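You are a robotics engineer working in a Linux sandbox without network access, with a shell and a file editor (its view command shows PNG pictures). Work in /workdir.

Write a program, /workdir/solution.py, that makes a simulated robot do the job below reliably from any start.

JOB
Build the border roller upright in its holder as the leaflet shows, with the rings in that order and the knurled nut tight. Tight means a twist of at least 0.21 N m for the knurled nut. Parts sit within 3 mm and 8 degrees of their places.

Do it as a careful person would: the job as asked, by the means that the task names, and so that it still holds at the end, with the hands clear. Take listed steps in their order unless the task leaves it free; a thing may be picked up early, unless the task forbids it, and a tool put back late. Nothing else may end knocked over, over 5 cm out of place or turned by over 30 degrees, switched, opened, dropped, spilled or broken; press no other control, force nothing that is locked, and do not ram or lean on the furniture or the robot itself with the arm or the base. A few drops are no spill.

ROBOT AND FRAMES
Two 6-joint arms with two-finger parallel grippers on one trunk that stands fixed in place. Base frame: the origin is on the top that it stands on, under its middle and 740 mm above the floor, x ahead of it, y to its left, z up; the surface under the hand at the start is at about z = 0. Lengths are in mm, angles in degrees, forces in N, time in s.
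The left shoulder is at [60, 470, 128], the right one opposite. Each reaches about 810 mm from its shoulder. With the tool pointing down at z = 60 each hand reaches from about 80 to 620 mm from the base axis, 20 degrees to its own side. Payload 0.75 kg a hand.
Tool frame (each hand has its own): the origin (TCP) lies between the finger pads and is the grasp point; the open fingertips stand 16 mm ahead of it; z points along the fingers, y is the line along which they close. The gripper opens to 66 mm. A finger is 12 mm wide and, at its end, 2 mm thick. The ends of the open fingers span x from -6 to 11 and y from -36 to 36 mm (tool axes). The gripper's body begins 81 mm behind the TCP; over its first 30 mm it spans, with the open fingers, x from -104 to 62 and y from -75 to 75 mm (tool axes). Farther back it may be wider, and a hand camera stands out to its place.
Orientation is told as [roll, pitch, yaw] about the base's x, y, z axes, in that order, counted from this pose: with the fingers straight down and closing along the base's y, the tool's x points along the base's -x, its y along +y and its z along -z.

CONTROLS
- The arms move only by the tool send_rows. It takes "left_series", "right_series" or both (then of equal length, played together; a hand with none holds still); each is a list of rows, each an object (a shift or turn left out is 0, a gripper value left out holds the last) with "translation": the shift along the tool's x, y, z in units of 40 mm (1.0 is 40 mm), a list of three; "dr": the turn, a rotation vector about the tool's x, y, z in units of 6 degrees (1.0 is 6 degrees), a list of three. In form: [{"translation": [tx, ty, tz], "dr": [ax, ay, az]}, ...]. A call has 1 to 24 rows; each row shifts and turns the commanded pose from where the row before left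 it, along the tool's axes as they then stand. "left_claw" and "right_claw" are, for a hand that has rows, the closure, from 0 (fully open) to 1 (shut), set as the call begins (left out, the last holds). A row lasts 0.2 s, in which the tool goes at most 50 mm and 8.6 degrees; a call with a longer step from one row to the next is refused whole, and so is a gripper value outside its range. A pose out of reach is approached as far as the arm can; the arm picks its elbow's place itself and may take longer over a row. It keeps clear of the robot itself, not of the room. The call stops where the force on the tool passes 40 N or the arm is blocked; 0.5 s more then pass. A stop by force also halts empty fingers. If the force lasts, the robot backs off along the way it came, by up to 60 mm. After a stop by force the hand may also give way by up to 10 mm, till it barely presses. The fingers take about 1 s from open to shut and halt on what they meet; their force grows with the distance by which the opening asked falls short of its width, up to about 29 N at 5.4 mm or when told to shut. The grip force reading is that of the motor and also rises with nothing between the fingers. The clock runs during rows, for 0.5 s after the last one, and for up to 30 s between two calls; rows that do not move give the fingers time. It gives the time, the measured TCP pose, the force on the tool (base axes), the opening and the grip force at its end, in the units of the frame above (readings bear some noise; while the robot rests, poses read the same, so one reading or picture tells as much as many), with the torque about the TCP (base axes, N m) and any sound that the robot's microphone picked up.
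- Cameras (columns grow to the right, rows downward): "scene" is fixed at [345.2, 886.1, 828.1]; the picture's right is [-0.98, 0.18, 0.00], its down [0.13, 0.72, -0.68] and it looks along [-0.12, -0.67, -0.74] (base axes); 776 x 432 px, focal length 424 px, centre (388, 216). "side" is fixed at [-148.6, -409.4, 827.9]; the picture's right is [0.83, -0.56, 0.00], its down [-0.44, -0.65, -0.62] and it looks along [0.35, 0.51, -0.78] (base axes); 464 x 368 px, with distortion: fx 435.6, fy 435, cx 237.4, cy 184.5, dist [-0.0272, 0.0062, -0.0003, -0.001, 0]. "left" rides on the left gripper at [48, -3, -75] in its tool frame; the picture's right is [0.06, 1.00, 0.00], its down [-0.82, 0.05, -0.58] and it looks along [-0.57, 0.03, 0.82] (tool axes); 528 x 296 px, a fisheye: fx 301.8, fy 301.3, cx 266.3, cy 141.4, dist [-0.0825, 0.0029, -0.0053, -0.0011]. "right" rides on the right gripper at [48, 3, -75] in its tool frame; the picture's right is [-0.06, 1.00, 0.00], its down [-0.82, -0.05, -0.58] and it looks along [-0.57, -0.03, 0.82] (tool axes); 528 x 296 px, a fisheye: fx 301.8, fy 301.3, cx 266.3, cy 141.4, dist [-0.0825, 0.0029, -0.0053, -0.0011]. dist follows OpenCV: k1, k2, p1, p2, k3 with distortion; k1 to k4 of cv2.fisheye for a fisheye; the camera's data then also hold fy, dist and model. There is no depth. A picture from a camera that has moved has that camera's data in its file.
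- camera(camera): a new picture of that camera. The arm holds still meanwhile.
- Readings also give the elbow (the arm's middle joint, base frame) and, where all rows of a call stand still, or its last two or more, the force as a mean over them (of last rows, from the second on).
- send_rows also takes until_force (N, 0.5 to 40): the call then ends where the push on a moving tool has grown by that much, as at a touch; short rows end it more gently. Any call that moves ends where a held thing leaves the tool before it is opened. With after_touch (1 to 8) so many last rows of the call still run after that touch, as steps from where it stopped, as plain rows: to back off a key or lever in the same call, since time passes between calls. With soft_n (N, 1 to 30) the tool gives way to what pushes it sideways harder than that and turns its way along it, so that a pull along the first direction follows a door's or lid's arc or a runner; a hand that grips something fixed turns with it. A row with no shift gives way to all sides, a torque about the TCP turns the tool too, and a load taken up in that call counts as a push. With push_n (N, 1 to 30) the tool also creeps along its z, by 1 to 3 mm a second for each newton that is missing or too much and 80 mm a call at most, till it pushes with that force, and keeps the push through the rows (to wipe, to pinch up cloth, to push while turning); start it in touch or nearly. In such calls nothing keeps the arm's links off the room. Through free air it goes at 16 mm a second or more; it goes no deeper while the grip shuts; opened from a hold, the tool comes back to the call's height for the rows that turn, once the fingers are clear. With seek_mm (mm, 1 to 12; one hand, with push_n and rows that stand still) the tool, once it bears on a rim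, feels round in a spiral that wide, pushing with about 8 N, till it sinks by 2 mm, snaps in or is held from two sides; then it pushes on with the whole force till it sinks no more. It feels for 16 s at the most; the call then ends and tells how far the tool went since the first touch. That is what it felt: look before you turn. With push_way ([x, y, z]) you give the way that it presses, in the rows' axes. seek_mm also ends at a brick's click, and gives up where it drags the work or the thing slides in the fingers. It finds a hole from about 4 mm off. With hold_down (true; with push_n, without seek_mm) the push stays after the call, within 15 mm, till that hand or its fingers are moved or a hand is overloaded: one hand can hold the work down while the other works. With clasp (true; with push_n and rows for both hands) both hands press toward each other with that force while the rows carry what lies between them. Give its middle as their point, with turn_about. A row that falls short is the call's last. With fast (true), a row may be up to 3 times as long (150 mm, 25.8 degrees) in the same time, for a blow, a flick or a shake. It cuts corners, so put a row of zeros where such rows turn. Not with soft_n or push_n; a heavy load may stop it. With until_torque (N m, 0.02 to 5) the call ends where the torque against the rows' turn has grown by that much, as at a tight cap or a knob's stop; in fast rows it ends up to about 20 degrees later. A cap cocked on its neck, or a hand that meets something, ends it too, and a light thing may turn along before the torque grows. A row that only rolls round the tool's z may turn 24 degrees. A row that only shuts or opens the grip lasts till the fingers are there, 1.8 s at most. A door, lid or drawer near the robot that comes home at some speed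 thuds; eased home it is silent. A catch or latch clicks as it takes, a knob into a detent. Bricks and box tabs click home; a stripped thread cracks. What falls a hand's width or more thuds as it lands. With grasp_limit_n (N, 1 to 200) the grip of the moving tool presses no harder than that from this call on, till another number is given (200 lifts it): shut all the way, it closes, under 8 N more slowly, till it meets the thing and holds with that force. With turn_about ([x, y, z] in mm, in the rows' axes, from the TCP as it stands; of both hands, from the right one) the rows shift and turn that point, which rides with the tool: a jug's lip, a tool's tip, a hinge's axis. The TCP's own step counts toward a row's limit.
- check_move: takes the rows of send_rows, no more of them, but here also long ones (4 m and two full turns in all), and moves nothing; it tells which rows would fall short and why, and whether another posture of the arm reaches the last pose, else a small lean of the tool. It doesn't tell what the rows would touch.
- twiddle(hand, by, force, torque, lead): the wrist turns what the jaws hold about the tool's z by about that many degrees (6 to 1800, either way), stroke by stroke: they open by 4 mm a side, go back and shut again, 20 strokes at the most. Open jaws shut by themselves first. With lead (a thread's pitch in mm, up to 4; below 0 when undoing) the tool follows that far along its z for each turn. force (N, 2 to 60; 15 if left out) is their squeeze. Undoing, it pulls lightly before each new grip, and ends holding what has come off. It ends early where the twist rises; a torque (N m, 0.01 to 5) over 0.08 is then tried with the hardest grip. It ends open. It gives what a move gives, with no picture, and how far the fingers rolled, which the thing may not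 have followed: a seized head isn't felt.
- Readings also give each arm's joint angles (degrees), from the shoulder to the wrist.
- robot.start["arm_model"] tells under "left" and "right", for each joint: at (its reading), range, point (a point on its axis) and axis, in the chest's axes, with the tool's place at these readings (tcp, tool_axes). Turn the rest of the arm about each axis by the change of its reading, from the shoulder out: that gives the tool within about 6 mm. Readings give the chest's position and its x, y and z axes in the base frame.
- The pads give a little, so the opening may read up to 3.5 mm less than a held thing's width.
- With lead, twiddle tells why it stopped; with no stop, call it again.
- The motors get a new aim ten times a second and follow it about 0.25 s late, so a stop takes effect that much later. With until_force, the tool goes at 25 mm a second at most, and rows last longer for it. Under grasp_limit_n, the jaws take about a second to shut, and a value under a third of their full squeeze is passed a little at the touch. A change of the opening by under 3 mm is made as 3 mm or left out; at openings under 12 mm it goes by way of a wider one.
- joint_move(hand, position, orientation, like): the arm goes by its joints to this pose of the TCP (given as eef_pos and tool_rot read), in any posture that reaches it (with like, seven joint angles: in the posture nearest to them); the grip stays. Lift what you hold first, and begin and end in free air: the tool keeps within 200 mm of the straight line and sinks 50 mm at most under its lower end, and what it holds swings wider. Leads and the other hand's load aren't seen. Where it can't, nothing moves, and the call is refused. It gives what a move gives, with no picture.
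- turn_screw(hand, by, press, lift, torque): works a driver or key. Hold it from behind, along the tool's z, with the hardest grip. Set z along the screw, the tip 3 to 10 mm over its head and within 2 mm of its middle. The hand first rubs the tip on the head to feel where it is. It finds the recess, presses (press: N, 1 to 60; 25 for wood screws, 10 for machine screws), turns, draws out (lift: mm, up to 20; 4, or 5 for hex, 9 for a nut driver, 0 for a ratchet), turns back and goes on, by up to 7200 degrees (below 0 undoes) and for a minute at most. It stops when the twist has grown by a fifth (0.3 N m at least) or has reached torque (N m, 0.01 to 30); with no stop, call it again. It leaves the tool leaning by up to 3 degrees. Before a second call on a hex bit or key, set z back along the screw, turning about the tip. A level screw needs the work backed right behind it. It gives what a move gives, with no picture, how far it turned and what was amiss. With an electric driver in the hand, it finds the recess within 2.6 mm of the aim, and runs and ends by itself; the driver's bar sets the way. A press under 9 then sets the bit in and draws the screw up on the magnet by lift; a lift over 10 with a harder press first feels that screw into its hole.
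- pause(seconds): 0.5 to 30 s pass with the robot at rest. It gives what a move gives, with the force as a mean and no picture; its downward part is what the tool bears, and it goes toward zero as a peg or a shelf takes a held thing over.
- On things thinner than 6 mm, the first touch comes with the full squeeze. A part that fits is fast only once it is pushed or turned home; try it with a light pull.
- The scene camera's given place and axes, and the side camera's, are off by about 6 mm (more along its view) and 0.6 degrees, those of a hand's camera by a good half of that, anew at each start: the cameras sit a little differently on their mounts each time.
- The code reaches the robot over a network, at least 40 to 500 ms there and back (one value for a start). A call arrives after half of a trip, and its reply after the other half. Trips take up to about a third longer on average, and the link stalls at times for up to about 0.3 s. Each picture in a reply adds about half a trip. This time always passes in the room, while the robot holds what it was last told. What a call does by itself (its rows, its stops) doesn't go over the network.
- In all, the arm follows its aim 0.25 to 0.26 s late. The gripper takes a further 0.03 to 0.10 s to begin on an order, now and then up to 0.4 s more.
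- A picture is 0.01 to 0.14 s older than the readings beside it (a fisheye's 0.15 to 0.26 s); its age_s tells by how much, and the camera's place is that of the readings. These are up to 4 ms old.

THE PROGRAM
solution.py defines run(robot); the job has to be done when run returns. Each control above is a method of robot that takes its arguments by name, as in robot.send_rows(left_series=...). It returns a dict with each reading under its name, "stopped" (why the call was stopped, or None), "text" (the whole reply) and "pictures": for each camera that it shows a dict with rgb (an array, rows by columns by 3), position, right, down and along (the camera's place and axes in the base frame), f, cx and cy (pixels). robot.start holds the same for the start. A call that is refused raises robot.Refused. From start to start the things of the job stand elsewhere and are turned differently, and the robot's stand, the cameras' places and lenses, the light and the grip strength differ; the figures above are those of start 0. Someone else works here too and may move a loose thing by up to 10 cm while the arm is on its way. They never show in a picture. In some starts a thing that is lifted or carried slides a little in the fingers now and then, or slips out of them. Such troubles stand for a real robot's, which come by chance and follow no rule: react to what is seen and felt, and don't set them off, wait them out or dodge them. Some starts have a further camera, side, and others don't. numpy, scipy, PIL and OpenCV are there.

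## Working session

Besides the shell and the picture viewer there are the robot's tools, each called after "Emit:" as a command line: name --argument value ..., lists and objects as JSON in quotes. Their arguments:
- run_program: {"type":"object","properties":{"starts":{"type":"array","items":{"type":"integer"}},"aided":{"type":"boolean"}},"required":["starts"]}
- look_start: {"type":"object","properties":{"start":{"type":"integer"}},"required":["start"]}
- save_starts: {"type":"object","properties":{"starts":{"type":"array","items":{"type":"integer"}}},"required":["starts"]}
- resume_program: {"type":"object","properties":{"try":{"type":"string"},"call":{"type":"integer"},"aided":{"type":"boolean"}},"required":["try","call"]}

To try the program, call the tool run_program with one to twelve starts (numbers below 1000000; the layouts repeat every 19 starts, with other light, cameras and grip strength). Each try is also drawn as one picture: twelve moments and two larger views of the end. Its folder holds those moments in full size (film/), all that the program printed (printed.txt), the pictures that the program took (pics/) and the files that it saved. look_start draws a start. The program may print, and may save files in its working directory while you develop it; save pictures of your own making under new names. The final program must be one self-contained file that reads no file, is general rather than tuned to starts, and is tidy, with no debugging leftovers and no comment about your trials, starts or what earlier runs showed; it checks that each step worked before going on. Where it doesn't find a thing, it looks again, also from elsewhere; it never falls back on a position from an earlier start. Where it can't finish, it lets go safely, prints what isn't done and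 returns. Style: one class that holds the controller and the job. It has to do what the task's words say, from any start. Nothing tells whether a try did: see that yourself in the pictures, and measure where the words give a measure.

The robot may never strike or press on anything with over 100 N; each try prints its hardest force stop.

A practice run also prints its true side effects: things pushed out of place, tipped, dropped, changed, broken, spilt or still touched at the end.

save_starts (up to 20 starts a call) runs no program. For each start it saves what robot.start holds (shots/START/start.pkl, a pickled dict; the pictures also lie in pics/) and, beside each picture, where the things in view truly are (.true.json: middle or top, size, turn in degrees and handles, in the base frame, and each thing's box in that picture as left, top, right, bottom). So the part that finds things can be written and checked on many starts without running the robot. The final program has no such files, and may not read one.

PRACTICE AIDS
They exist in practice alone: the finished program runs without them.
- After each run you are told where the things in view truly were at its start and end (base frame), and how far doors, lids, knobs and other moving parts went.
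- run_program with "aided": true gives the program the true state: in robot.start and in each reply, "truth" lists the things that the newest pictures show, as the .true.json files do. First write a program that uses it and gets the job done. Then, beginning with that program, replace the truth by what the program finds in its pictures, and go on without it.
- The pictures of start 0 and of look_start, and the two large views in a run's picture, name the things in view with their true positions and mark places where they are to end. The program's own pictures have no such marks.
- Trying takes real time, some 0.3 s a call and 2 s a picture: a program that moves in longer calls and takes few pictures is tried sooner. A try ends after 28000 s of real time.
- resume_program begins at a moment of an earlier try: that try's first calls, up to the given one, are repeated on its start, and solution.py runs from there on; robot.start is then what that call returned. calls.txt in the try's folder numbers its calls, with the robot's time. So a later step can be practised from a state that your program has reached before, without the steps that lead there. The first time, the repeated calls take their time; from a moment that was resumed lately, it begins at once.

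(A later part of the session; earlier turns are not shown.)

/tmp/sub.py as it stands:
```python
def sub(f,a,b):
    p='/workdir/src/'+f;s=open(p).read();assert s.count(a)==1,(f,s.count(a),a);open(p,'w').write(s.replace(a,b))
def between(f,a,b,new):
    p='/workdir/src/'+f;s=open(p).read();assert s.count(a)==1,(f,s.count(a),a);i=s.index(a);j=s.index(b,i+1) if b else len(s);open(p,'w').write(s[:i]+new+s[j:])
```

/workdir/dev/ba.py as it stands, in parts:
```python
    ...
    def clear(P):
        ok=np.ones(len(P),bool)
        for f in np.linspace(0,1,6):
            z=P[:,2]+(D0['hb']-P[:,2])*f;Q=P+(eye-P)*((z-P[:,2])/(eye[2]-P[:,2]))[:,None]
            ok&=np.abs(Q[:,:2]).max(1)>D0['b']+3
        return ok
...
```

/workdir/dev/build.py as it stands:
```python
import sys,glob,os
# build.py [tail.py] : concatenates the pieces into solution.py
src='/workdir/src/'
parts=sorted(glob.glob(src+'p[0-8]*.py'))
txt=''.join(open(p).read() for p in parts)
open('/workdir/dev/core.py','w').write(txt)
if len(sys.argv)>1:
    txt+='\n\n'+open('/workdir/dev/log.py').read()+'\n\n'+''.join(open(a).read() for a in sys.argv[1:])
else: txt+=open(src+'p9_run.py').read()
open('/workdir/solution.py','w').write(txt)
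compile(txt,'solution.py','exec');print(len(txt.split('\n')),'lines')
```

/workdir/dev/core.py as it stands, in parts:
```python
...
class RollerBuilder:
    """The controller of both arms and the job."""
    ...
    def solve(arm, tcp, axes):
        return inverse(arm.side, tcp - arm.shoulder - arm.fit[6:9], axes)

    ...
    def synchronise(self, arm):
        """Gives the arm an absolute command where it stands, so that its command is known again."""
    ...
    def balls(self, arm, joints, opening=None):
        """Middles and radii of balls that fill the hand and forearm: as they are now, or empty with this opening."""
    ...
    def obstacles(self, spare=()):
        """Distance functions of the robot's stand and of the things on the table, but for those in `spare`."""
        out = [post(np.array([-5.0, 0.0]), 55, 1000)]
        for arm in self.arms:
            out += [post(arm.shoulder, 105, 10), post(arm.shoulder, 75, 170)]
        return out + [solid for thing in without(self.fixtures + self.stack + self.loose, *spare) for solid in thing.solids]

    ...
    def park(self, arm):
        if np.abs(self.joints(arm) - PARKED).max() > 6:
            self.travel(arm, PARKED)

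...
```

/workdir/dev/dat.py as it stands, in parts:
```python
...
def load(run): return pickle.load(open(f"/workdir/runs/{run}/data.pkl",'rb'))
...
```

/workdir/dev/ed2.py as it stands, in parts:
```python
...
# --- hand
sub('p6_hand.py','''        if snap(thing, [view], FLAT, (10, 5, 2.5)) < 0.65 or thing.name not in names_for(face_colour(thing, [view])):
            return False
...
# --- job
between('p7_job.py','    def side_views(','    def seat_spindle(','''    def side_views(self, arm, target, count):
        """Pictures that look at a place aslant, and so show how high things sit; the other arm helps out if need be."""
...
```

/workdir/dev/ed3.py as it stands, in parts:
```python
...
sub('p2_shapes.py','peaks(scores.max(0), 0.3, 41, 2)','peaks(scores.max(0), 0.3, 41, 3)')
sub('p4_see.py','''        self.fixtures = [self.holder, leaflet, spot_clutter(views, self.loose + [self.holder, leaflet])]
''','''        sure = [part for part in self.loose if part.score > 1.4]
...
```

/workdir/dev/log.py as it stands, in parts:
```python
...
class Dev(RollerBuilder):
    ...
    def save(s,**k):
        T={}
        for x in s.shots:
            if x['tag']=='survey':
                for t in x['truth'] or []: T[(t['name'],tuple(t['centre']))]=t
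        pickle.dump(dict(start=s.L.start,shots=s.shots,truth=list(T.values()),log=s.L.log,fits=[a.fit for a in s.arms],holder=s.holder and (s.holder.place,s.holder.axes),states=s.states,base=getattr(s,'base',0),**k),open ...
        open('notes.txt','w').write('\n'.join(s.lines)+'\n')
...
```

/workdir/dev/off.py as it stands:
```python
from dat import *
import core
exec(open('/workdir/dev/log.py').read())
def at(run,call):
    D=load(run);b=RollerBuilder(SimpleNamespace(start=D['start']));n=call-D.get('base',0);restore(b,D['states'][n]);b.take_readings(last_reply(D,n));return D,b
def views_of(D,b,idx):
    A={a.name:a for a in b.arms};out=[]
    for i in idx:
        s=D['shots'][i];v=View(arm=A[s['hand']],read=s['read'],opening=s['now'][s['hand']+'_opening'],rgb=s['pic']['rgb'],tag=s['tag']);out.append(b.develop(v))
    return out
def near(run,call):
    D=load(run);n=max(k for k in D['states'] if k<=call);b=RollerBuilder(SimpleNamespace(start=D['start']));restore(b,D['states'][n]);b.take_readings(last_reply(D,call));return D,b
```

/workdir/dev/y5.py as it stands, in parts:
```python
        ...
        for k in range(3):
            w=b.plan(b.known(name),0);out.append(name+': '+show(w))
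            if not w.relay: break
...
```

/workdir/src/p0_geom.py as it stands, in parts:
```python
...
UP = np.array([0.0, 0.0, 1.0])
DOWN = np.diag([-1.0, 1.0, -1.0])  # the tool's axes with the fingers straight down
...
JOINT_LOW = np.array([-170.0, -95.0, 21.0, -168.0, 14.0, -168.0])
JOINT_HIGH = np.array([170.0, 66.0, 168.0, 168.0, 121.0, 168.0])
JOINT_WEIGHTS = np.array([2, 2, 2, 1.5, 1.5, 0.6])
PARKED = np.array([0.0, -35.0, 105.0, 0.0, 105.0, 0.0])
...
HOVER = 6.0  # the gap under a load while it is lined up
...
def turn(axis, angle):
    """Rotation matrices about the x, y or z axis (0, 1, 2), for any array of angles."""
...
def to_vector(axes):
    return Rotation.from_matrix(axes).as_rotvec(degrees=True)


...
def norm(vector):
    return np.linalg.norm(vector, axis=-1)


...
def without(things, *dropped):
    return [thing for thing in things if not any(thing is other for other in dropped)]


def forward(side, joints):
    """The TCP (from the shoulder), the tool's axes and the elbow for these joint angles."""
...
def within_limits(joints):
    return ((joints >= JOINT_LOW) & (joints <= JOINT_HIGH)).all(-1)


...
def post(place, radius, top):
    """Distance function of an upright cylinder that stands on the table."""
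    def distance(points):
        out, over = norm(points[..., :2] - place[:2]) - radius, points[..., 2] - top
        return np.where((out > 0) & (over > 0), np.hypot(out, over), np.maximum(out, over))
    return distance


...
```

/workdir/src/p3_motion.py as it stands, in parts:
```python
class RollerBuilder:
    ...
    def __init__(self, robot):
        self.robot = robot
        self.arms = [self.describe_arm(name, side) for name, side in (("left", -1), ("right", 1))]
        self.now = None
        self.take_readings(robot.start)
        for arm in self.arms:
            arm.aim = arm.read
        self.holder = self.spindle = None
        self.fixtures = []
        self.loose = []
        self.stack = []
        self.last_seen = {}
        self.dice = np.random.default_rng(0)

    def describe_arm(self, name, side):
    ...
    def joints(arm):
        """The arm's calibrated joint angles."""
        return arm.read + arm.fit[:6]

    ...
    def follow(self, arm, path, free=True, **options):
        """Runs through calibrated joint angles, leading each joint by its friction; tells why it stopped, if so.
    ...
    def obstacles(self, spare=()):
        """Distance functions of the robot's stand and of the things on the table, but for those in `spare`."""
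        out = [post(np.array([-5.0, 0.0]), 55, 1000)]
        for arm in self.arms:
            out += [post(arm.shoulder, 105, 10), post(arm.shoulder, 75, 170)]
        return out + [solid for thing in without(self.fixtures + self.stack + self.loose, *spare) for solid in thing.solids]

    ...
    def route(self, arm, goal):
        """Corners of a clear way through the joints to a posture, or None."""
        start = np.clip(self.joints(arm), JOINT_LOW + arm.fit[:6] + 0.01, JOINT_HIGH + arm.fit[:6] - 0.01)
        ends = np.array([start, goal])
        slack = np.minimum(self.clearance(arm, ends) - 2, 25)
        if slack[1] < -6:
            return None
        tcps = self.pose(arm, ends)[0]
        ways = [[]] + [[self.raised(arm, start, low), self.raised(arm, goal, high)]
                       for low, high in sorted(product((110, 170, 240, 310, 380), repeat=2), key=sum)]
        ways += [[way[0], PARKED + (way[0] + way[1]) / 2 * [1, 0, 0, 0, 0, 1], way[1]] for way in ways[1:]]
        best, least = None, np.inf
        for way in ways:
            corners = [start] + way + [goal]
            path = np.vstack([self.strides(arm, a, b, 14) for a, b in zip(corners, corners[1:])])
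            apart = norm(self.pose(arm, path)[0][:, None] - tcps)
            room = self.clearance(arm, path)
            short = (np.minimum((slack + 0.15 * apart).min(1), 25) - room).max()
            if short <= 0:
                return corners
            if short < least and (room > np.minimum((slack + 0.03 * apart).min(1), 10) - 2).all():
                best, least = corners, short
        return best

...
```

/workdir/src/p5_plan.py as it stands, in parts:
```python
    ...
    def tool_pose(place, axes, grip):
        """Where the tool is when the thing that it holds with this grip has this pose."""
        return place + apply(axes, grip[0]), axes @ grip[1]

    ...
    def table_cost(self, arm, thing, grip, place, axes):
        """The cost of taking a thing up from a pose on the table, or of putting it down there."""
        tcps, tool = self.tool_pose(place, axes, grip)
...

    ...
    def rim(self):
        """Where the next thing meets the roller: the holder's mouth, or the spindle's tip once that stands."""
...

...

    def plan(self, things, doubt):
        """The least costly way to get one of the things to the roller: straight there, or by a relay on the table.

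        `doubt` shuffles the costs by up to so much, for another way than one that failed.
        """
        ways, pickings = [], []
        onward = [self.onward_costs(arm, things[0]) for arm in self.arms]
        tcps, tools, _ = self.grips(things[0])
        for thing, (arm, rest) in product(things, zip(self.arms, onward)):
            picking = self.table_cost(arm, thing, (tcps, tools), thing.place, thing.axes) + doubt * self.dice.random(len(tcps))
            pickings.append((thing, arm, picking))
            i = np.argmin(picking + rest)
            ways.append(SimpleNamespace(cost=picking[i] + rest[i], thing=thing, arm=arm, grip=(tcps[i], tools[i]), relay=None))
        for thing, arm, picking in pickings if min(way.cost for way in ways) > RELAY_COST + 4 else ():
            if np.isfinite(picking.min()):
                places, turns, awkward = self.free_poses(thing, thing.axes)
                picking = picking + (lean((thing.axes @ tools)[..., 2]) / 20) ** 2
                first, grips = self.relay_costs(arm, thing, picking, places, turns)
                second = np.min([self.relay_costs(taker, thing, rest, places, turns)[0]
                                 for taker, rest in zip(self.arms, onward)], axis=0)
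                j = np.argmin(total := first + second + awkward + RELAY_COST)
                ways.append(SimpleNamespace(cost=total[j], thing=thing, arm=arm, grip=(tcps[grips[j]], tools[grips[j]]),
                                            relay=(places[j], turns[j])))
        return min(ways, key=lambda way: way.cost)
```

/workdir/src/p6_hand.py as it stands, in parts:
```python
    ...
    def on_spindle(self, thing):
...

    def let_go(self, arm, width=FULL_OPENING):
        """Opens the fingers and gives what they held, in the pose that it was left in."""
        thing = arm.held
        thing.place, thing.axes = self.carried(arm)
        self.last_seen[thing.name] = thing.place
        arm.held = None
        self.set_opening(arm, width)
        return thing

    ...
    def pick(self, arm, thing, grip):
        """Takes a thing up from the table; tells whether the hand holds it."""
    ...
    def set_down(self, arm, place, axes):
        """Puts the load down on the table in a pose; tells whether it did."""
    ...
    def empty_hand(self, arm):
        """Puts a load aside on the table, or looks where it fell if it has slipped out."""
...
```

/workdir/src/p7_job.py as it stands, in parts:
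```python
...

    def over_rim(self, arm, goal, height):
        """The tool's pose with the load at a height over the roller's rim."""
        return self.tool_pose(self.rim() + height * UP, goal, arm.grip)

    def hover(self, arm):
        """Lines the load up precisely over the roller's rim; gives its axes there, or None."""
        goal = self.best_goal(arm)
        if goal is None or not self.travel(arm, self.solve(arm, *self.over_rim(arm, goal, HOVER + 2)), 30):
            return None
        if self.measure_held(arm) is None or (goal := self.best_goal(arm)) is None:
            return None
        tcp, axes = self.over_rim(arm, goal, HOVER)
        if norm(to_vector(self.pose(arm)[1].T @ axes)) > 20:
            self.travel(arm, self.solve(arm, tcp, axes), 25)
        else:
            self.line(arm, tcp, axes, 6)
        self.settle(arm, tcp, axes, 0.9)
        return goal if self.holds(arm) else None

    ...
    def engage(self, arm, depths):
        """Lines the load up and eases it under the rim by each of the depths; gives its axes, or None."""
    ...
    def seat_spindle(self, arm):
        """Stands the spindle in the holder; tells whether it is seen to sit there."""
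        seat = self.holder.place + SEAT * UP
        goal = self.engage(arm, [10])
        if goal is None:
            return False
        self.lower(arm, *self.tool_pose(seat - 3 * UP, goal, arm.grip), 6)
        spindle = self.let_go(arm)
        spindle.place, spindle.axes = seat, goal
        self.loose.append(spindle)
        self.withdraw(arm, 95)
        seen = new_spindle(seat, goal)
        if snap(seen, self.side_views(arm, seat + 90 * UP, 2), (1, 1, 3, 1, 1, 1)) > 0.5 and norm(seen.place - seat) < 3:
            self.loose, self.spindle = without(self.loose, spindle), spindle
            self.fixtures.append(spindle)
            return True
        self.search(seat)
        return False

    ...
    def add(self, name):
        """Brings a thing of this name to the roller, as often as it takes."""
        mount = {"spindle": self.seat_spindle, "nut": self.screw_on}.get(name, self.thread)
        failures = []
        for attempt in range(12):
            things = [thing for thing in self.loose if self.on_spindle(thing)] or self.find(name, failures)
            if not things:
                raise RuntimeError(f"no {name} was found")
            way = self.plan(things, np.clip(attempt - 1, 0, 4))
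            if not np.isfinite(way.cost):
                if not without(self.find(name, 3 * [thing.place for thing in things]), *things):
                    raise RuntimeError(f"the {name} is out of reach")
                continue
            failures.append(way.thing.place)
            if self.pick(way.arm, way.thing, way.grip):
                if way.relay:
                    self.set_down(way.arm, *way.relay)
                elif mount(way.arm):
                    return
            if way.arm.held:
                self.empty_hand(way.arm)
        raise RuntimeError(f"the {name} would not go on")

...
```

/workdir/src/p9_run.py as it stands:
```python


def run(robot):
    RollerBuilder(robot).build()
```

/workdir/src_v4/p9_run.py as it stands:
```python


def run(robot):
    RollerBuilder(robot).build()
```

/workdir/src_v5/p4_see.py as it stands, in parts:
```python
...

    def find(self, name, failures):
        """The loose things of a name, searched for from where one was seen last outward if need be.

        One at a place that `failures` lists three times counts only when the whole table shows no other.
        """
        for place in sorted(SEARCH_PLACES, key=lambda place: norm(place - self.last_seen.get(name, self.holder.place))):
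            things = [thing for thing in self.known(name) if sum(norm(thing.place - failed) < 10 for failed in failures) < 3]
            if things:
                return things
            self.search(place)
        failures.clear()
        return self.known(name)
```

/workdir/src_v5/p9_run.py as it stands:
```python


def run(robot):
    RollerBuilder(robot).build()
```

View /tmp/m.png

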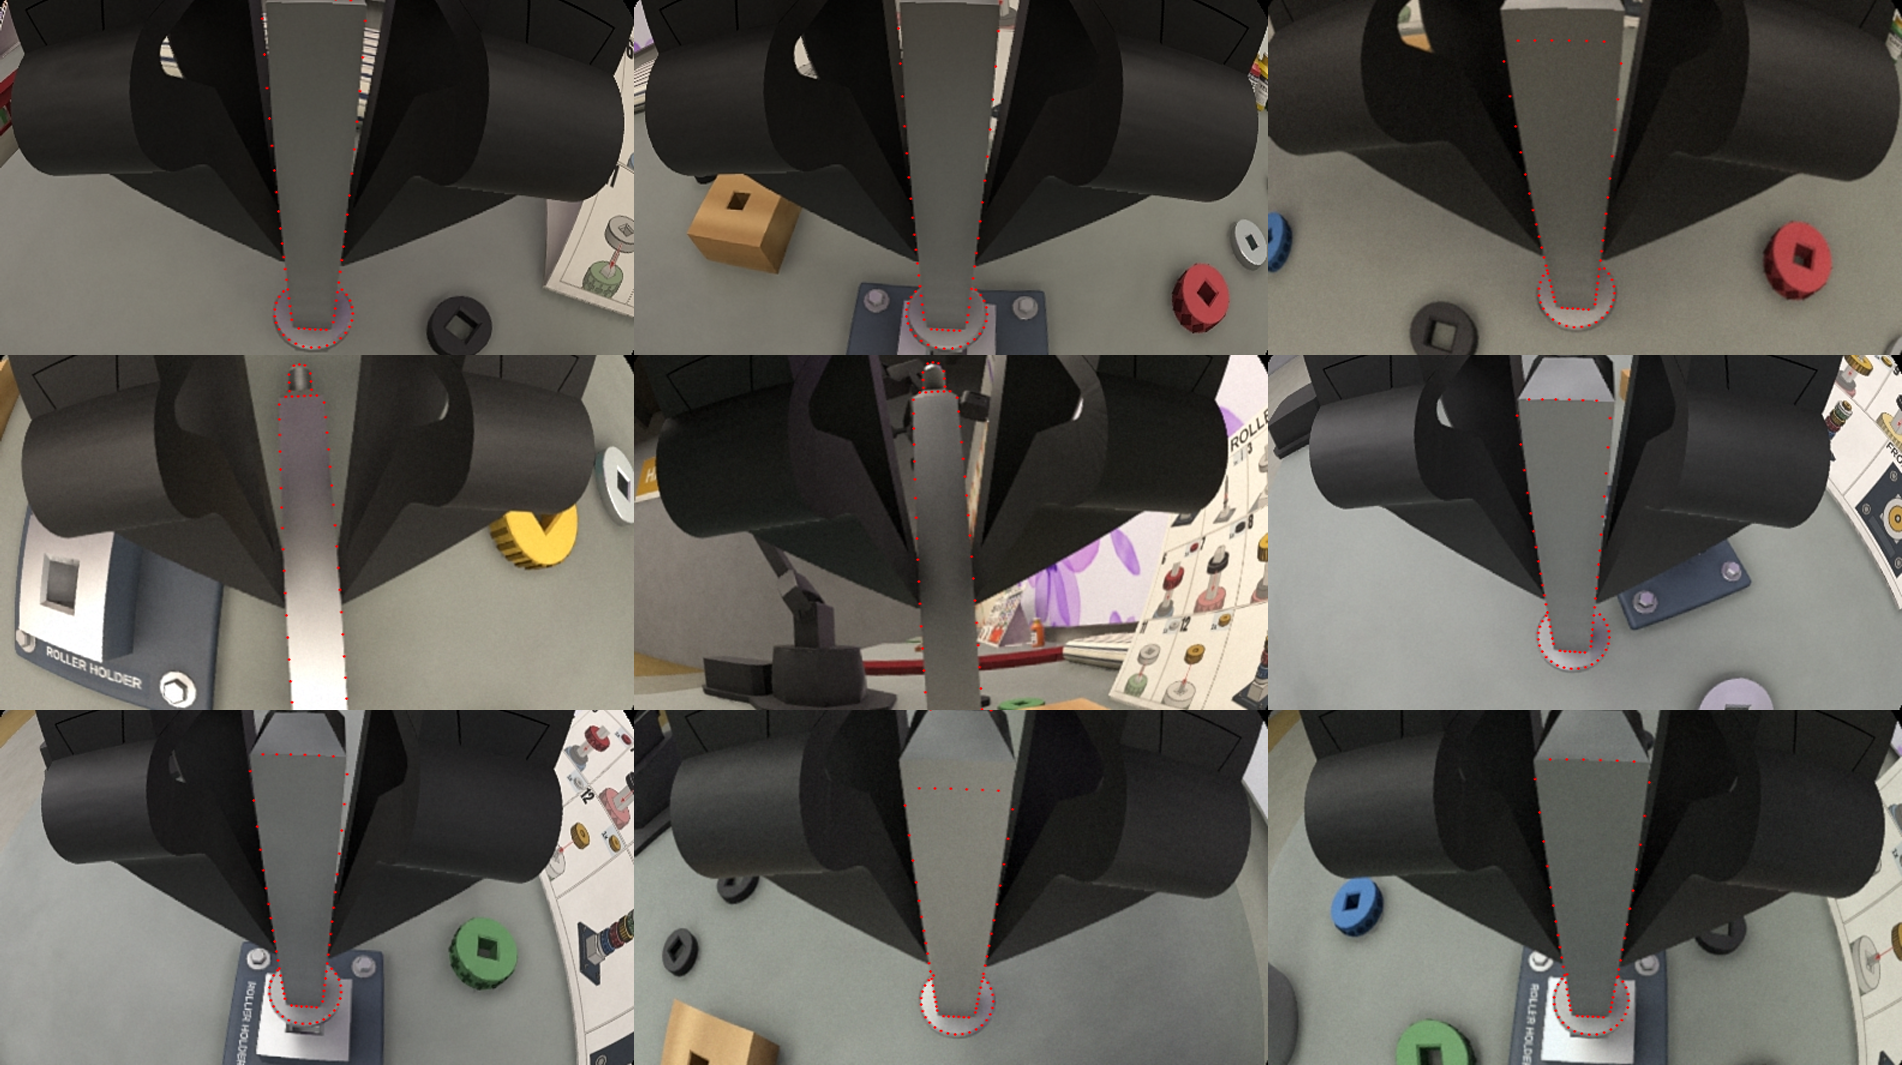

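```bash
cd /workdir/dev; cat > t9.py <<'EOF'
def run(robot):
    b=Dev(robot);out=[];a=b.arms[0];rng=np.random.default_rng(1)
    for arm in b.arms: b.synchronise(arm)
    b.park(b.arms[1])
    p0,R0,_=forward(a.side,a.aim)
    n=0
    while n<330:
        if n%3<2:
            r=rng.uniform(110,230);h=rng.uniform(-110,70);t=a.shoulder*[1,1,0]+r*np.array([np.cos(np.radians(h)),np.sin(np.radians(h)),0])+20*UP
        else:
            r=rng.uniform(80,200);h=rng.uniform(-20,130);t=r*np.array([np.cos(np.radians(h)),np.sin(np.radians(h)),0])+20*UP
        R=turn(2,rng.uniform(0,360))@turn(1,rng.choice([-30,-20,-10,0,10,20,30]))@DOWN
        q=b.solve(a,t,R)
        if not within_limits(q): continue
        m,rad=b.balls(a,q);d=[(s(m)-rad) for s in b.obstacles()[:3]]
        if min(x.min() for x in d)<-5 or min(x.min() for x in d)>60: continue
        n+=1
        # through the joints to above it, then down
        q1=b.solve(a,t+60*UP,R);qs=list(np.linspace(a.aim,q1,14))+[q];ps=[forward(a.side,x)[:2] for x in qs]
        rows=[{'translation':(A[1].T@(B[0]-A[0])/40).tolist(),'dr':(to_vector(A[1].T@B[1])/6).tolist()} for A,B in zip(ps,ps[1:])]
        try: txt=robot.check_move(left_series=rows)['text']
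        except robot.Refused as e: txt='REFUSED '+str(e)
        out.append((t,R,q,txt))
    b.save(checks=out)
EOF
python3 build.py t9.py
```

```text
1796 lines
```

Emit:
run_program --starts '[2]' --aided true

```text
start 2: the program ran to its end; ended at 36 s after 333 calls; force stops 0; side effects: none; picture: runs/025_start2/film.png
truly, at the start (base frame, mm): spindle middle [169.0, 97.0, 79.0], turned -65.0 degrees; end disc middle [391.0, -291.0, 5.0], turned -13.0 degrees; dot ring middle [332.0, 457.0, 8.0], turned -93.0 degrees; spacer middle [153.0, -202.0, 5.0], turned -167.0 degrees; diamond ring middle [258.0, 1.0, 8.0], turned -9.0 degrees; spacer middle [399.0, 377.0, 5.0], turned 102.0 degrees; bar ring middle [424.0, -200.0, 8.0], turned -4.0 degrees; spacer middle [256.0, 376.0, 5.0], turned 118.0 degrees; cross ring middle [138.0, 360.0, 8.0], turned -19.0 degrees; end disc middle [257.0, -140.0, 5.0], turned 74.0 degrees; knurled nut middle [371.0, 49.0, 6.0], turned 110.0 degrees; spindle block middle [360.0, 250.0, 16.0], turned -90.0 degrees; leaflet middle [547.0, 112.0, 133.0], turned -79.0 degrees; striped fabric bolt middle [620.0, 600.0, 25.0], turned 2.0 degrees
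truly, at the end (base frame, mm): spindle middle [169.0, 97.0, 79.0], turned -65.0 degrees; end disc middle [391.0, -291.0, 5.0], turned -13.0 degrees; dot ring middle [332.0, 457.0, 8.0], turned -93.0 degrees; spacer middle [153.0, -202.0, 5.0], turned -167.0 degrees; diamond ring middle [258.0, 1.0, 8.0], turned -9.0 degrees; spacer middle [399.0, 377.0, 5.0], turned 102.0 degrees; bar ring middle [424.0, -200.0, 8.0], turned -4.0 degrees; spacer middle [256.0, 376.0, 5.0], turned 118.0 degrees; cross ring middle [138.0, 360.0, 8.0], turned -19.0 degrees; end disc middle [257.0, -140.0, 5.0], turned 74.0 degrees; knurled nut middle [371.0, 49.0, 6.0], turned 110.0 degrees; spindle block middle [360.0, 250.0, 16.0], turned -90.0 degrees; leaflet middle [547.0, 112.0, 133.0], turned -79.0 degrees; striped fabric bolt middle [620.0, 600.0, 25.0], turned 2.0 degrees
```

```bash
cd /workdir/dev; cat > z5.py <<'EOF'
from off import *
import re,collections
np.set_printoptions(precision=0)
D=load('025_start2');b=RollerBuilder(SimpleNamespace(start=D['start']));a=b.arms[0]
print(collections.Counter(re.sub(r'[\d.]+','#',c[3])[:110] for c in D['checks']).most_common(5))
rows=[]
for t,R,q,txt in D['checks']:
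    bad='row 14: the arm would meet' in txt or ('14' in txt and 'meet' in txt)
    m,rad=b.balls(a,q);d=[(s(m)-rad) for s in b.obstacles()[:3]]
    k=int(np.argmin([x.min() for x in d]));i=d[k].argmin()
    rows.append((k,round(d[k].min()),bad,int(i),m[i],q,norm((t-a.shoulder)[:2]),txt))
for k in range(3):
    print('obstacle',k,'bad at',sorted(r[1] for r in rows if r[0]==k and r[2]),'ok at',sorted(r[1] for r in rows if r[0]==k and not r[2])[:30])
for r in sorted(rows,key=lambda r:-r[1]):
    if r[2] and r[1]>4: print(r[:4],r[4],r[5],'%.0f'%r[6],r[7][-90:].replace('\n',' '))
EOF
python3 z5.py
```

```text
[('every row is in reach', 234), ("left hand would fall short: row # (row #: the arm would meet the robot's body; short by # mm and # degrees; no", 59), ("left hand would fall short: row #, # (row #: the arm would meet the robot's body; short by # mm and # degrees;", 29), ("left hand would fall short: row #, #, # (row #: the arm would meet the robot's body; short by # mm and # degre", 5), ("left hand would fall short: row # (row #: the arm would meet the robot's body; short by # mm and # degrees; an", 3)]
obstacle 0 bad at [-4, -4, -2, 16] ok at [-3, -3, -2, -2, -1, 0, 1, 1, 1, 1, 1, 2, 3, 4, 5, 6, 6, 7, 8, 9, 9, 9, 9, 10, 11, 11, 11, 11, 12, 13]
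obstacle 1 bad at [-5, -5, -5, -5, -5, -4, -4, -4, -4, -4, -3, -3, -1, 1, 1, 2, 3, 3, 5, 6, 6, 7, 7, 7, 8, 10, 14, 19, 20, 21, 22, 23, 26, 30, 35] ok at [11, 15, 16, 21, 25, 26, 26, 27, 29, 29, 32, 33, 35, 35, 36, 37, 39, 40, 41, 41, 41, 43, 43, 44, 45, 45, 45, 46, 46, 46]
obstacle 2 bad at [-5, -5, -4, -3, -3, -2, -2, -2, -2, -1, -1, 0, 0, 0, 1, 2, 2, 3, 3, 4, 4, 4, 4, 5, 5, 6, 7, 7, 7, 8, 9, 9, 10, 10, 10, 11, 11, 12, 13, 14, 14, 14, 16, 16, 17, 17, 18, 19, 19, 20, 20, 20, 21, 22, 23, 27, 34] ok at [-4, 0, 3, 3, 5, 10, 11, 14, 14, 14, 16, 16, 18, 19, 20, 20, 23, 24, 25, 26, 27, 28, 28, 29, 29, 29, 29, 29, 29, 30]
(1, 35, True, 4) [164. 371.  32.] [ 53. -18. 153.  -0.  45.  46.] 177  body; short by 14.0 mm and 0.0 degrees; another posture of the arm reaches the last pose)
(2, 34, True, 28) [174. 424.  97.] [ -2. -12. 155.  45.  45.  58.] 206 from here; it does with the tool turned by [-11.0, 8.0, -5.0] degrees about the base axes)
(1, 30, True, 1) [167. 382.   9.] [ 42. -14. 150.   7.  52.  27.] 164 s body; short by 6.0 mm and 0.0 degrees; another posture of the arm reaches the last pose)
(2, 27, True, 41) [-43. 396.  69.] [128. -17. 160. -53.  33. -75.] 218  from here; it does with the tool turned by [5.0, -12.0, 7.0] degrees about the base axes)
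(1, 26, True, 2) [188. 418.  17.] [ 49.  -6. 149. -29.  58. 144.] 175  from here; it does with the tool turned by [-8.0, 12.0, 5.0] degrees about the base axes)
(2, 23, True, 29) [160. 521. 105.] [-55. -21. 159.  30.  39. -91.] 187 from here; it does with the tool turned by [-14.0, 3.0, -5.0] degrees about the base axes)
(1, 23, True, 13) [ 66. 335.  19.] [108. -12. 151. -23.  53. -48.] 172 e from here; it does with the tool turned by [14.0, 2.0, 5.0] degrees about the base axes)
(1, 22, True, 13) [ 14. 344.  18.] [118. -16. 152. -12.  49. -56.] 170  from here; it does with the tool turned by [15.0, -1.0, 3.0] degrees about the base axes)
(2, 22, True, 28) [125. 380. 105.] [ 30. -19. 158.  30.  41.  82.] 187  from here; it does with the tool turned by [3.0, 14.0, -5.0] degrees about the base axes)
(1, 21, True, 2) [191. 446.  17.] [ 15.  -9. 148. -14.  58. 153.] 159  from here; it does with the tool turned by [-15.0, 1.0, 4.0] degrees about the base axes)
(2, 21, True, 29) [ 34. 363. 110.] [117. -14. 153. -26.  50. -56.] 177  from here; it does with the tool turned by [14.0, -3.0, 5.0] degrees about the base axes)
(2, 20, True, 36) [169. 476. 102.] [  9. -23. 157.  -0.  46. -25.] 154  from here; it does with the tool turned by [-3.0, 15.0, 0.0] degrees about the base axes)
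(1, 20, True, 13) [188. 496.  19.] [ 18.  -7. 150. -29.  58. -36.] 168  from here; it does with the tool turned by [-3.0, 13.0, 8.0] degrees about the base axes)
(2, 20, True, 29) [114. 375. 110.] [ 37. -23. 158.  13.  41. -68.] 172  from here; it does with the tool turned by [12.0, 9.0, -2.0] degrees about the base axes)
(2, 20, True, 29) [116. 563. 110.] [-47. -14. 153. -25.  50. -55.] 175  from here; it does with the tool turned by [-13.0, 6.0, 5.0] degrees about the base axes)
(2, 19, True, 28) [ 25. 368. 113.] [118. -17. 153. -14.  46. 108.] 174 e from here; it does with the tool turned by [13.0, 7.0, 2.0] degrees about the base axes)
(2, 19, True, 45) [175. 400. 208.] [ 31. -25. 161. -13.  25.  26.] 202 from here; it does with the tool turned by [-7.0, 13.0, -4.0] degrees about the base axes)
(1, 19, True, 1) [166. 543.   9.] [-33. -16. 152.   8.  52.  31.] 156  from here; it does with the tool turned by [-14.0, 5.0, 0.0] degrees about the base axes)
(2, 18, True, 36) [ 68. 363.  92.] [ 81. -27. 160.  -5.  37.  20.] 170  from here; it does with the tool turned by [5.0, 14.0, -2.0] degrees about the base axes)
(2, 17, True, 41) [ -6. 374.  94.] [ 106.  -17.  156.  -27.   29. -118.] 225  from here; it does with the tool turned by [6.0, -13.0, 5.0] degrees about the base axes)
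(2, 17, True, 28) [164. 494. 110.] [-26. -20. 155.  14.  43.  91.] 176 from here; it does with the tool turned by [-9.0, 12.0, -3.0] degrees about the base axes)
(2, 16, True, 35) [160. 501. 105.] [ -6. -16. 155. -27.  47. 117.] 177  from here; it does with the tool turned by [-13.0, 7.0, 4.0] degrees about the base axes)
(2, 16, True, 22) [155. 515. 113.] [ -24.  -17.  153.   12.   49. -122.] 165  from here; it does with the tool turned by [0.0, 15.0, -3.0] degrees about the base axes)
(0, 16, True, 42) [-89.  46. 164.] [112.   9. 124.  -4.  27.   8.] 394  body; short by 27.0 mm and 4.0 degrees; another posture of the arm reaches the last pose)
(2, 14, True, 45) [152. 380. 208.] [ 44. -26. 162. -24.  30.  57.] 188 from here; it does with the tool turned by [-9.0, 12.0, -4.0] degrees about the base axes)
(1, 14, True, 13) [177. 425.  17.] [  10.  -11.  150.   17.   56. -145.] 158  from here; it does with the tool turned by [11.0, 8.0, -5.0] degrees about the base axes)
(2, 14, True, 28) [127. 549. 105.] [-35. -10. 153. -33.  55. 139.] 169 from here; it does with the tool turned by [-13.0, -4.0, 5.0] degrees about the base axes)
(2, 14, True, 29) [149. 418.  97.] [   9.  -13.  157.   41.   49. -129.] 183  from here; it does with the tool turned by [4.0, 12.0, -8.0] degrees about the base axes)
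(2, 13, True, 35) [155. 505. 113.] [-13. -20. 155.  -0.  45.  72.] 166 from here; it does with the tool turned by [-10.0, 12.0, 0.0] degrees about the base axes)
(2, 12, True, 29) [114. 385. 105.] [ 73. -11. 154. -34.  55. -41.] 167 e from here; it does with the tool turned by [10.0, 9.0, 7.0] degrees about the base axes)
(2, 11, True, 28) [ 61. 370.  97.] [ 57. -19. 161.  46.  43.  61.] 185  from here; it does with the tool turned by [10.0, 8.0, -8.0] degrees about the base axes)
(2, 11, True, 42) [142. 544. 136.] [ -4. -21. 155.  -0.  46. 133.] 163 from here; it does with the tool turned by [-11.0, 10.0, 0.0] degrees about the base axes)
(2, 10, True, 36) [126. 397. 102.] [ 39. -25. 158.  -0.  47.  18.] 147  from here; it does with the tool turned by [-6.0, 14.0, 0.0] degrees about the base axes)
(1, 10, True, 13) [181. 476.  17.] [ -12.  -12.  151.   16.   57. -148.] 152  from here; it does with the tool turned by [8.0, 12.0, -5.0] degrees about the base axes)
(2, 10, True, 22) [133. 402. 105.] [  23.  -12.  155.   36.   54. -136.] 170 e from here; it does with the tool turned by [9.0, 9.0, -8.0] degrees about the base axes)
(2, 10, True, 35) [150. 428.  97.] [ 43. -13. 157. -39.  51. 131.] 177  from here; it does with the tool turned by [-4.0, 13.0, 5.0] degrees about the base axes)
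(2, 9, True, 45) [181. 494. 208.] [-11. -28. 163.   7.  25. -15.] 191 rom here; it does with the tool turned by [-10.0, 10.0, -4.0] degrees about the base axes)
(2, 9, True, 36) [ 99. 380.  92.] [ 67. -29. 161.   0.  37.  -2.] 163  from here; it does with the tool turned by [6.0, 14.0, -2.0] degrees about the base axes)
(1, 8, True, 1) [128. 374.  10.] [ 41. -12. 151.  17.  57.  33.] 152 from here; it does with the tool turned by [19.0, 22.0, -7.0] degrees about the base axes)
(2, 8, True, 29) [109. 387.  97.] [  38.  -14.  158.   40.   50. -129.] 177  from here; it does with the tool turned by [10.0, 9.0, -7.0] degrees about the base axes)
(2, 7, True, 35) [ 72. 375. 113.] [ 88. -21. 156.  -0.  46.  76.] 161 e from here; it does with the tool turned by [13.0, 8.0, 0.0] degrees about the base axes)
(2, 7, True, 35) [ 76. 564. 113.] [-80. -19. 155.  12.  49.  58.] 156 rom here; it does with the tool turned by [-15.0, -3.0, -2.0] degrees about the base axes)
(2, 7, True, 45) [175. 505. 208.] [-17. -29. 164.  -6.  25.  12.] 188 from here; it does with the tool turned by [-13.0, 6.0, -4.0] degrees about the base axes)
(1, 7, True, 2) [172. 506.  18.] [-22. -19. 154.  10.  51.  47.] 151 s body; short by 7.0 mm and 2.0 degrees; no clear posture reaches the last pose from here)
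(1, 7, True, 13) [124. 370.  17.] [  26.  -10.  153.   29.   58. -144.] 155 rom here; it does with the tool turned by [23.0, 13.0, -15.0] degrees about the base axes)
(1, 7, True, 1) [156. 405.  10.] [ 24. -11. 150.  15.  58.  29.] 149 s body; short by 8.0 mm and 1.0 degrees; no clear posture reaches the last pose from here)
(2, 6, True, 36) [ 46. 376. 102.] [109. -26. 159.  -0.  47. -19.] 143 e from here; it does with the tool turned by [15.0, 2.0, 0.0] degrees about the base axes)
(1, 6, True, 12) [149. 397.  10.] [ 28. -12. 151.  -4.  61.  -7.] 128 e from here; it does with the tool turned by [9.0, 12.0, 0.0] degrees about the base axes)
(1, 6, True, 12) [166. 424.  12.] [ 24.  -2. 145.  -9.  67. -12.] 139  from here; it does with the tool turned by [-10.0, 9.0, 7.0] degrees about the base axes)
(1, 5, True, 2) [172. 448.  19.] [-11. -16. 155.  22.  54.  45.] 151 rom here; it does with the tool turned by [-13.0, 26.0, -7.0] degrees about the base axes)
(2, 5, True, 22) [152. 450. 105.] [   0.  -11.  155.   31.   57. -142.] 155 rom here; it does with the tool turned by [13.0, 22.0, -15.0] degrees about the base axes)
(2, 5, True, 36) [153. 487. 102.] [-27. -28. 160.  -0.  48.  30.] 135  body; short by 13.0 mm and 2.0 degrees; no clear posture reaches the last pose from here)
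```

```bash
cd /workdir/dev; cat >> z5.py <<'EOF'
print('-----')
Q=np.array([r[5] for r in rows]);bad=np.array([r[2] for r in rows]);M,rad=b.balls(a,Q);near=np.array([r[0]>0 for r in rows])
print('ok elbows',np.sort(Q[~bad&near,2])[::-1][:40]);print('bad elbows',np.sort(Q[bad&near,2])[:20])
res=[]
for r1,t1,r2,t2,e in product((105,115,125,135),(10,25,40),(75,85,95,105),(60,120,170),(146,148,150,153,156,168)):
    d=(np.minimum(post(a.shoulder,r1,t1)(M),post(a.shoulder,r2,t2)(M))-rad).min(1);flag=(d<4)|(Q[:,2]>e)
    res.append(((bad&~flag&near).sum()*3+(~bad&flag&near).sum(),(bad&~flag&near).sum(),(~bad&flag&near).sum(),r1,t1,r2,t2,e))
for r in sorted(res)[:12]: print(*r)
print([ (r[1],r[3],r[4]) for r in rows if r[0]==0 and r[2]])
EOF
python3 z5.py | sed -n '/-----/,$p'; grep -A12 "^\[609|" ../runs/024_start40/notes.txt | cut -c1-150
```

```text
-----
ok elbows [162. 162. 161. 161. 160. 160. 158. 158. 156. 156. 156. 156. 156. 155. 155. 155. 155. 154. 154. 154. 154. 154. 154. 153. 153. 153. 153. 153. 153. 152. 152. 152. 152. 152. 152. 152. 151. 151. 151.
 151.]
bad elbows [145. 148. 148. 149. 149. 150. 150. 150. 150. 150. 151. 151. 151. 151. 151. 152. 152. 152. 152. 152.]
27 5 12 115 40 75 60 156
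27 5 12 115 40 85 60 156
27 5 12 115 40 95 60 156
27 5 12 115 40 105 60 156
29 4 17 125 25 75 60 156
29 4 17 125 25 85 60 156
29 4 17 125 25 95 60 156
29 4 17 125 25 105 60 156
29 5 14 115 40 75 120 156
30 5 15 115 40 85 120 156
31 4 19 115 40 95 120 156
31 4 19 125 25 75 120 156
[(-4, 1, array([-7., 55., 12.])), (-4, 7, array([-16.,  67.,  68.])), (-2, 28, array([-35.,  60., 105.])), (16, 42, array([-89.,  46., 164.]))]
[609|134]  search [ 430. -560.    0.] (end disc,nut,green ring)
[609|134]  plan [141.2 359.8   0. ] 2.02 0.3s left lean 10.00 relay None
[614|135]   confirm True 0.85 [ 0.3 -0.1  0. ] 
[616|135]   settle 0 [-1.   0.7  1. ]
[617|135]   lower 1 z 19.97 [ 0.   0.6 -0.5] F [ 0.2 -1.3  4.9]
[622|136]   measure_held True 0.97 48.70 moved [ 0.1  0.4 -0.3] tilt [-16.4  -0.4  88.6] 
[622|136]  pick True
[626|137]    measure_held True 0.93 48.70 moved [-0.6  0.7  0.3] tilt [-0.3 -1.8  1.6] 
[627|137]    settle 0 [ 0.6 -0.4  0.2]
[627|137]   hover True [ 65.   16.7  75.6 -12.2  91.3 -73.4]
[628|137]    lower 1 z 177.00 [ 0.6 -0.8  0.1] F [ 1.5 -1.9  5.5]
[629|137]    lower 1 z 163.00 [-0.7 -0.4  0.9] F [  6.1 -12.3   3.4]
[630|137]    lower 1 z 153.00 [ 0.3 -0.7 -0.4] F [ 0.  -1.8  6.1]
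[630|137]   lowest_reach 128.00
```

```bash
cd /workdir/dev; cat > /tmp/ed.py <<'EOF'
from sub import *
sub('p3_motion.py','[post(arm.shoulder, 105, 10), post(arm.shoulder, 75, 170)]','[post(arm.shoulder, 113, 40), post(arm.shoulder, 82, 170)]')
sub('p0_geom.py','JOINT_HIGH = np.array([170.0, 66.0, 168.0,','JOINT_HIGH = np.array([170.0, 66.0, 163.0,')
sub('p3_motion.py','''        ways += [[way[0], PARKED + (way[0] + way[1]) / 2 * [1, 0, 0, 0, 0, 1], way[1]] for way in ways[1:]]
''','''        ways += [[way[0], PARKED + (way[0] + way[1]) / 2 * [swing, 0, 0, 0, 0, 1], way[1]]
                 for swing, way in product((1, 0.6), ways[1:])]
''')
sub('p3_motion.py','''        self.dice = np.random.default_rng(0)
''','')
sub('p5_plan.py','''    def plan(self, things, doubt):
        """The least costly way to get one of the things to the roller: straight there, or by a relay on the table.

        `doubt` shuffles the costs by up to so much, for another way than one that failed.
        """
''','''    def plan(self, things, failures):
        """The least costly way to get one of the things to the roller: straight there, or by a relay on the table.

        Grips like those of the ways that have failed cost extra.
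        """
''')
sub('p5_plan.py','''            picking = self.table_cost(arm, thing, (tcps, tools), thing.place, thing.axes) + doubt * self.dice.random(len(tcps))
''','''            picking = self.table_cost(arm, thing, (tcps, tools), thing.place, thing.axes)
            picking += sum(3.0 * (norm(thing.axes @ tools - way.tool).max(-1) < 0.65) for way in failures if way.arm is arm)
''')
between('p7_job.py','        failures = []\n','        raise RuntimeError(f"the {name} would not go on")','''        failures, shunned = [], []
        for _ in range(14):
            things = [thing for thing in self.loose if self.on_spindle(thing)] or self.find(name, shunned)
            if not things:
                raise RuntimeError(f"no {name} was found")
            way = self.plan(things, failures)
            if not np.isfinite(way.cost):
                if not without(self.find(name, 3 * [thing.place for thing in things]), *things):
                    raise RuntimeError(f"the {name} is out of reach")
                continue
            way.tool = way.thing.axes @ way.grip[1]
            shunned.append(way.thing.place)
            if self.pick(way.arm, way.thing, way.grip):
                if way.relay and self.set_down(way.arm, *way.relay):
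                    continue
                if not way.relay and mount(way.arm):
                    return
            failures.append(way)
            if way.arm.held:
                self.empty_hand(way.arm)
''')
sub('p4_see.py','def find(self, name, failures):','def find(self, name, shunned):')
sub('p4_see.py','that `failures` lists','that `shunned` lists')
sub('p4_see.py','sum(norm(thing.place - failed) < 10 for failed in failures) < 3','sum(norm(thing.place - spot) < 10 for spot in shunned) < 3')
sub('p4_see.py','failures.clear()','shunned.clear()')
sub('p6_hand.py','''        """Opens the fingers and gives what they held, in the pose that it was left in."""
        thing = arm.held
''','''        """Stops pressing, opens the fingers and gives what they held, in the pose that it was left in."""
        self.follow(arm, self.joints(arm)[None], free=False)
        thing = arm.held
''')
# the spindle hovers higher
sub('p7_job.py','''    def over_rim(self, arm, goal, height):
        """The tool's pose with the load at a height over the roller's rim."""
        return self.tool_pose(self.rim() + height * UP, goal, arm.grip)
''','''    def over_rim(self, arm, goal, height=None):
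        """The tool's pose with the load at a height over the roller's rim, or where it is lined up."""
        if height is None:
            height = HOVER if self.spindle else 2 * HOVER
        return self.tool_pose(self.rim() + height * UP, goal, arm.grip)
''')
s=open('/workdir/src/p7_job.py').read()
s=s.replace('self.over_rim(arm, goal, HOVER + 2)','self.over_rim(arm, goal)').replace('self.over_rim(arm, goal, HOVER)','self.over_rim(arm, goal)').replace('self.engage(arm, [10])','self.engage(arm, [13])')
open('/workdir/src/p7_job.py','w').write(s)
EOF
python3 /tmp/ed.py; sed -i 's/b.plan(b.known(name),0)/b.plan(b.known(name),[])/' x2.py y5.py; python3 build.py t5.py; python3 x2.py; grep -n "HOVER" ../src/*.py
```

```text
1783 lines
0 [280. 150.] 10s red ring: r 6.3 lean 10 ->[150. 120.]; yellow ring: l 6.9 lean 30; spacer: r 9.9 lean 30; nut: r 10.1 lean 0 ->[150.  80.]
1 [280.  50.] 5s nut: r 10.0 lean 0 ->[150.  40.]
2 [280. 100.] 3s spacer: r 5.6 lean 20; end disc: r 5.7 lean 20
3 [230. 100.] 5s end disc: r 5.5 lean 20; nut: r 10.1 lean 0 ->[230. -40.]
4 [330.   0.] 3s 
5 [280.  50.] 6s nut: r 10.0 lean 0 ->[150.  40.]
6 [330.   0.] 3s spindle: r 8.7 lean 50
7 [280.  50.] 6s nut: r 10.0 lean 0 ->[150.  40.]
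8 [330.   0.] 3s 
9 [330.   0.] 3s 
10 [330.   0.] 3s 
11 [180. 150.] 5s yellow ring: r 6.9 lean 30; nut: r 10.0 lean 0 ->[190.   0.]
12 [ 330. -100.] 5s green ring: l 6.9 lean 30; nut: r 11.2 lean 20 ->[ 190. -120.]
13 [330. 100.] 5s red ring: r 6.4 lean 30; yellow ring: r 6.9 lean 30; end disc: l 5.5 lean 20; nut: r 10.0 lean 0 ->[190.  80.]
14 [280. -50.] 3s 
15 [230.  50.] 4s spacer: l 5.5 lean 10
16 [280.  50.] 5s nut: r 10.0 lean 0 ->[150.  40.]
17 [330.   0.] 4s 
18 [280.  50.] 6s end disc: l 5.8 lean 10; nut: r 10.1 lean 10 ->[150.  40.]
../src/p0_geom.py:31:HOVER = 6.0  # the gap under a load while it is lined up
../src/p5_plan.py:60:        tcp = self.rim() + (HOVER + 18) * UP
../src/p5_plan.py:77:        costs = [self.cost(arm, tcps + rise * UP, tool, FULL_OPENING, [thing]) for rise in (HOVER, low)]
../src/p6_hand.py:70:                    rise = SEAT + STUD_TOP + HOVER - thing.place[2] if self.on_spindle(thing) else 30
../src/p7_job.py:14:            height = HOVER if self.spindle else 2 * HOVER
```

```bash
cd /workdir; ls; ls dev src runs | head -120; wc -l src/*.py solution.py
```

```text
dev
pics
runs
shots
solution.py
src
src_old
src_v4
src_v5
start0
dev:
ba.py
ba_run.py
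ba_run2.py
base0.py
build.py
bun.py
camu.py
core.py
cover.py
dat.py
e1.py
e2.py
e3.py
e4.py
ed1.py
ed2.py
ed3.py
fr.py
grip.py
k3.py
k4.py
kfit.py
kfit2.py
kin.py
l2.py
l3.py
l4.py
l5.py
lag.py
log.py
mh.py
mont.py
nt.sh
nutlib.py
off.py
old.py
r1.py
r2.py
r3.py
r4.py
rect.py
sub.py
t1.py
t2.py
t3.py
t4.py
t5.py
t6.py
t7.py
t8.py
t9.py
world.py
x1.py
x2.py
x3.py
x4.py
x5.py
y1.py
y10.py
y11.py
y2.py
y3.py
y4.py
y5.py
y6.py
y7.py
y8.py
y9.py
z1.py
z2.py
z3.py
z4.py
z5.py

runs:
002_start0
003_start0
004_start10
005_start10
006_start0
006_start12
007_start1
007_start12
008_start0
009_start1
009_start4
010_start1
010_start4
011_start4
012_start4
013_start4
014_start4
015_start1
016_start1
017_start19
017_start21
017_start22
017_start24
017_start25
017_start26
017_start27
017_start30
018_start25
018_start28
018_start29
018_start31
018_start32
018_start33
018_start34
018_start35
018_start36
018_start37
019_start37
020_start37
021_start37
022_start28
023_start37
024_start38
024_start39
   179 src/p0_geom.py
   179 src/p1_cam.py
   326 src/p2_shapes.py
   267 src/p3_motion.py
   184 src/p4_see.py
   135 src/p5_plan.py
   147 src/p6_hand.py
   256 src/p7_job.py
     4 src/p9_run.py
  1782 solution.py
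  3459 total
```

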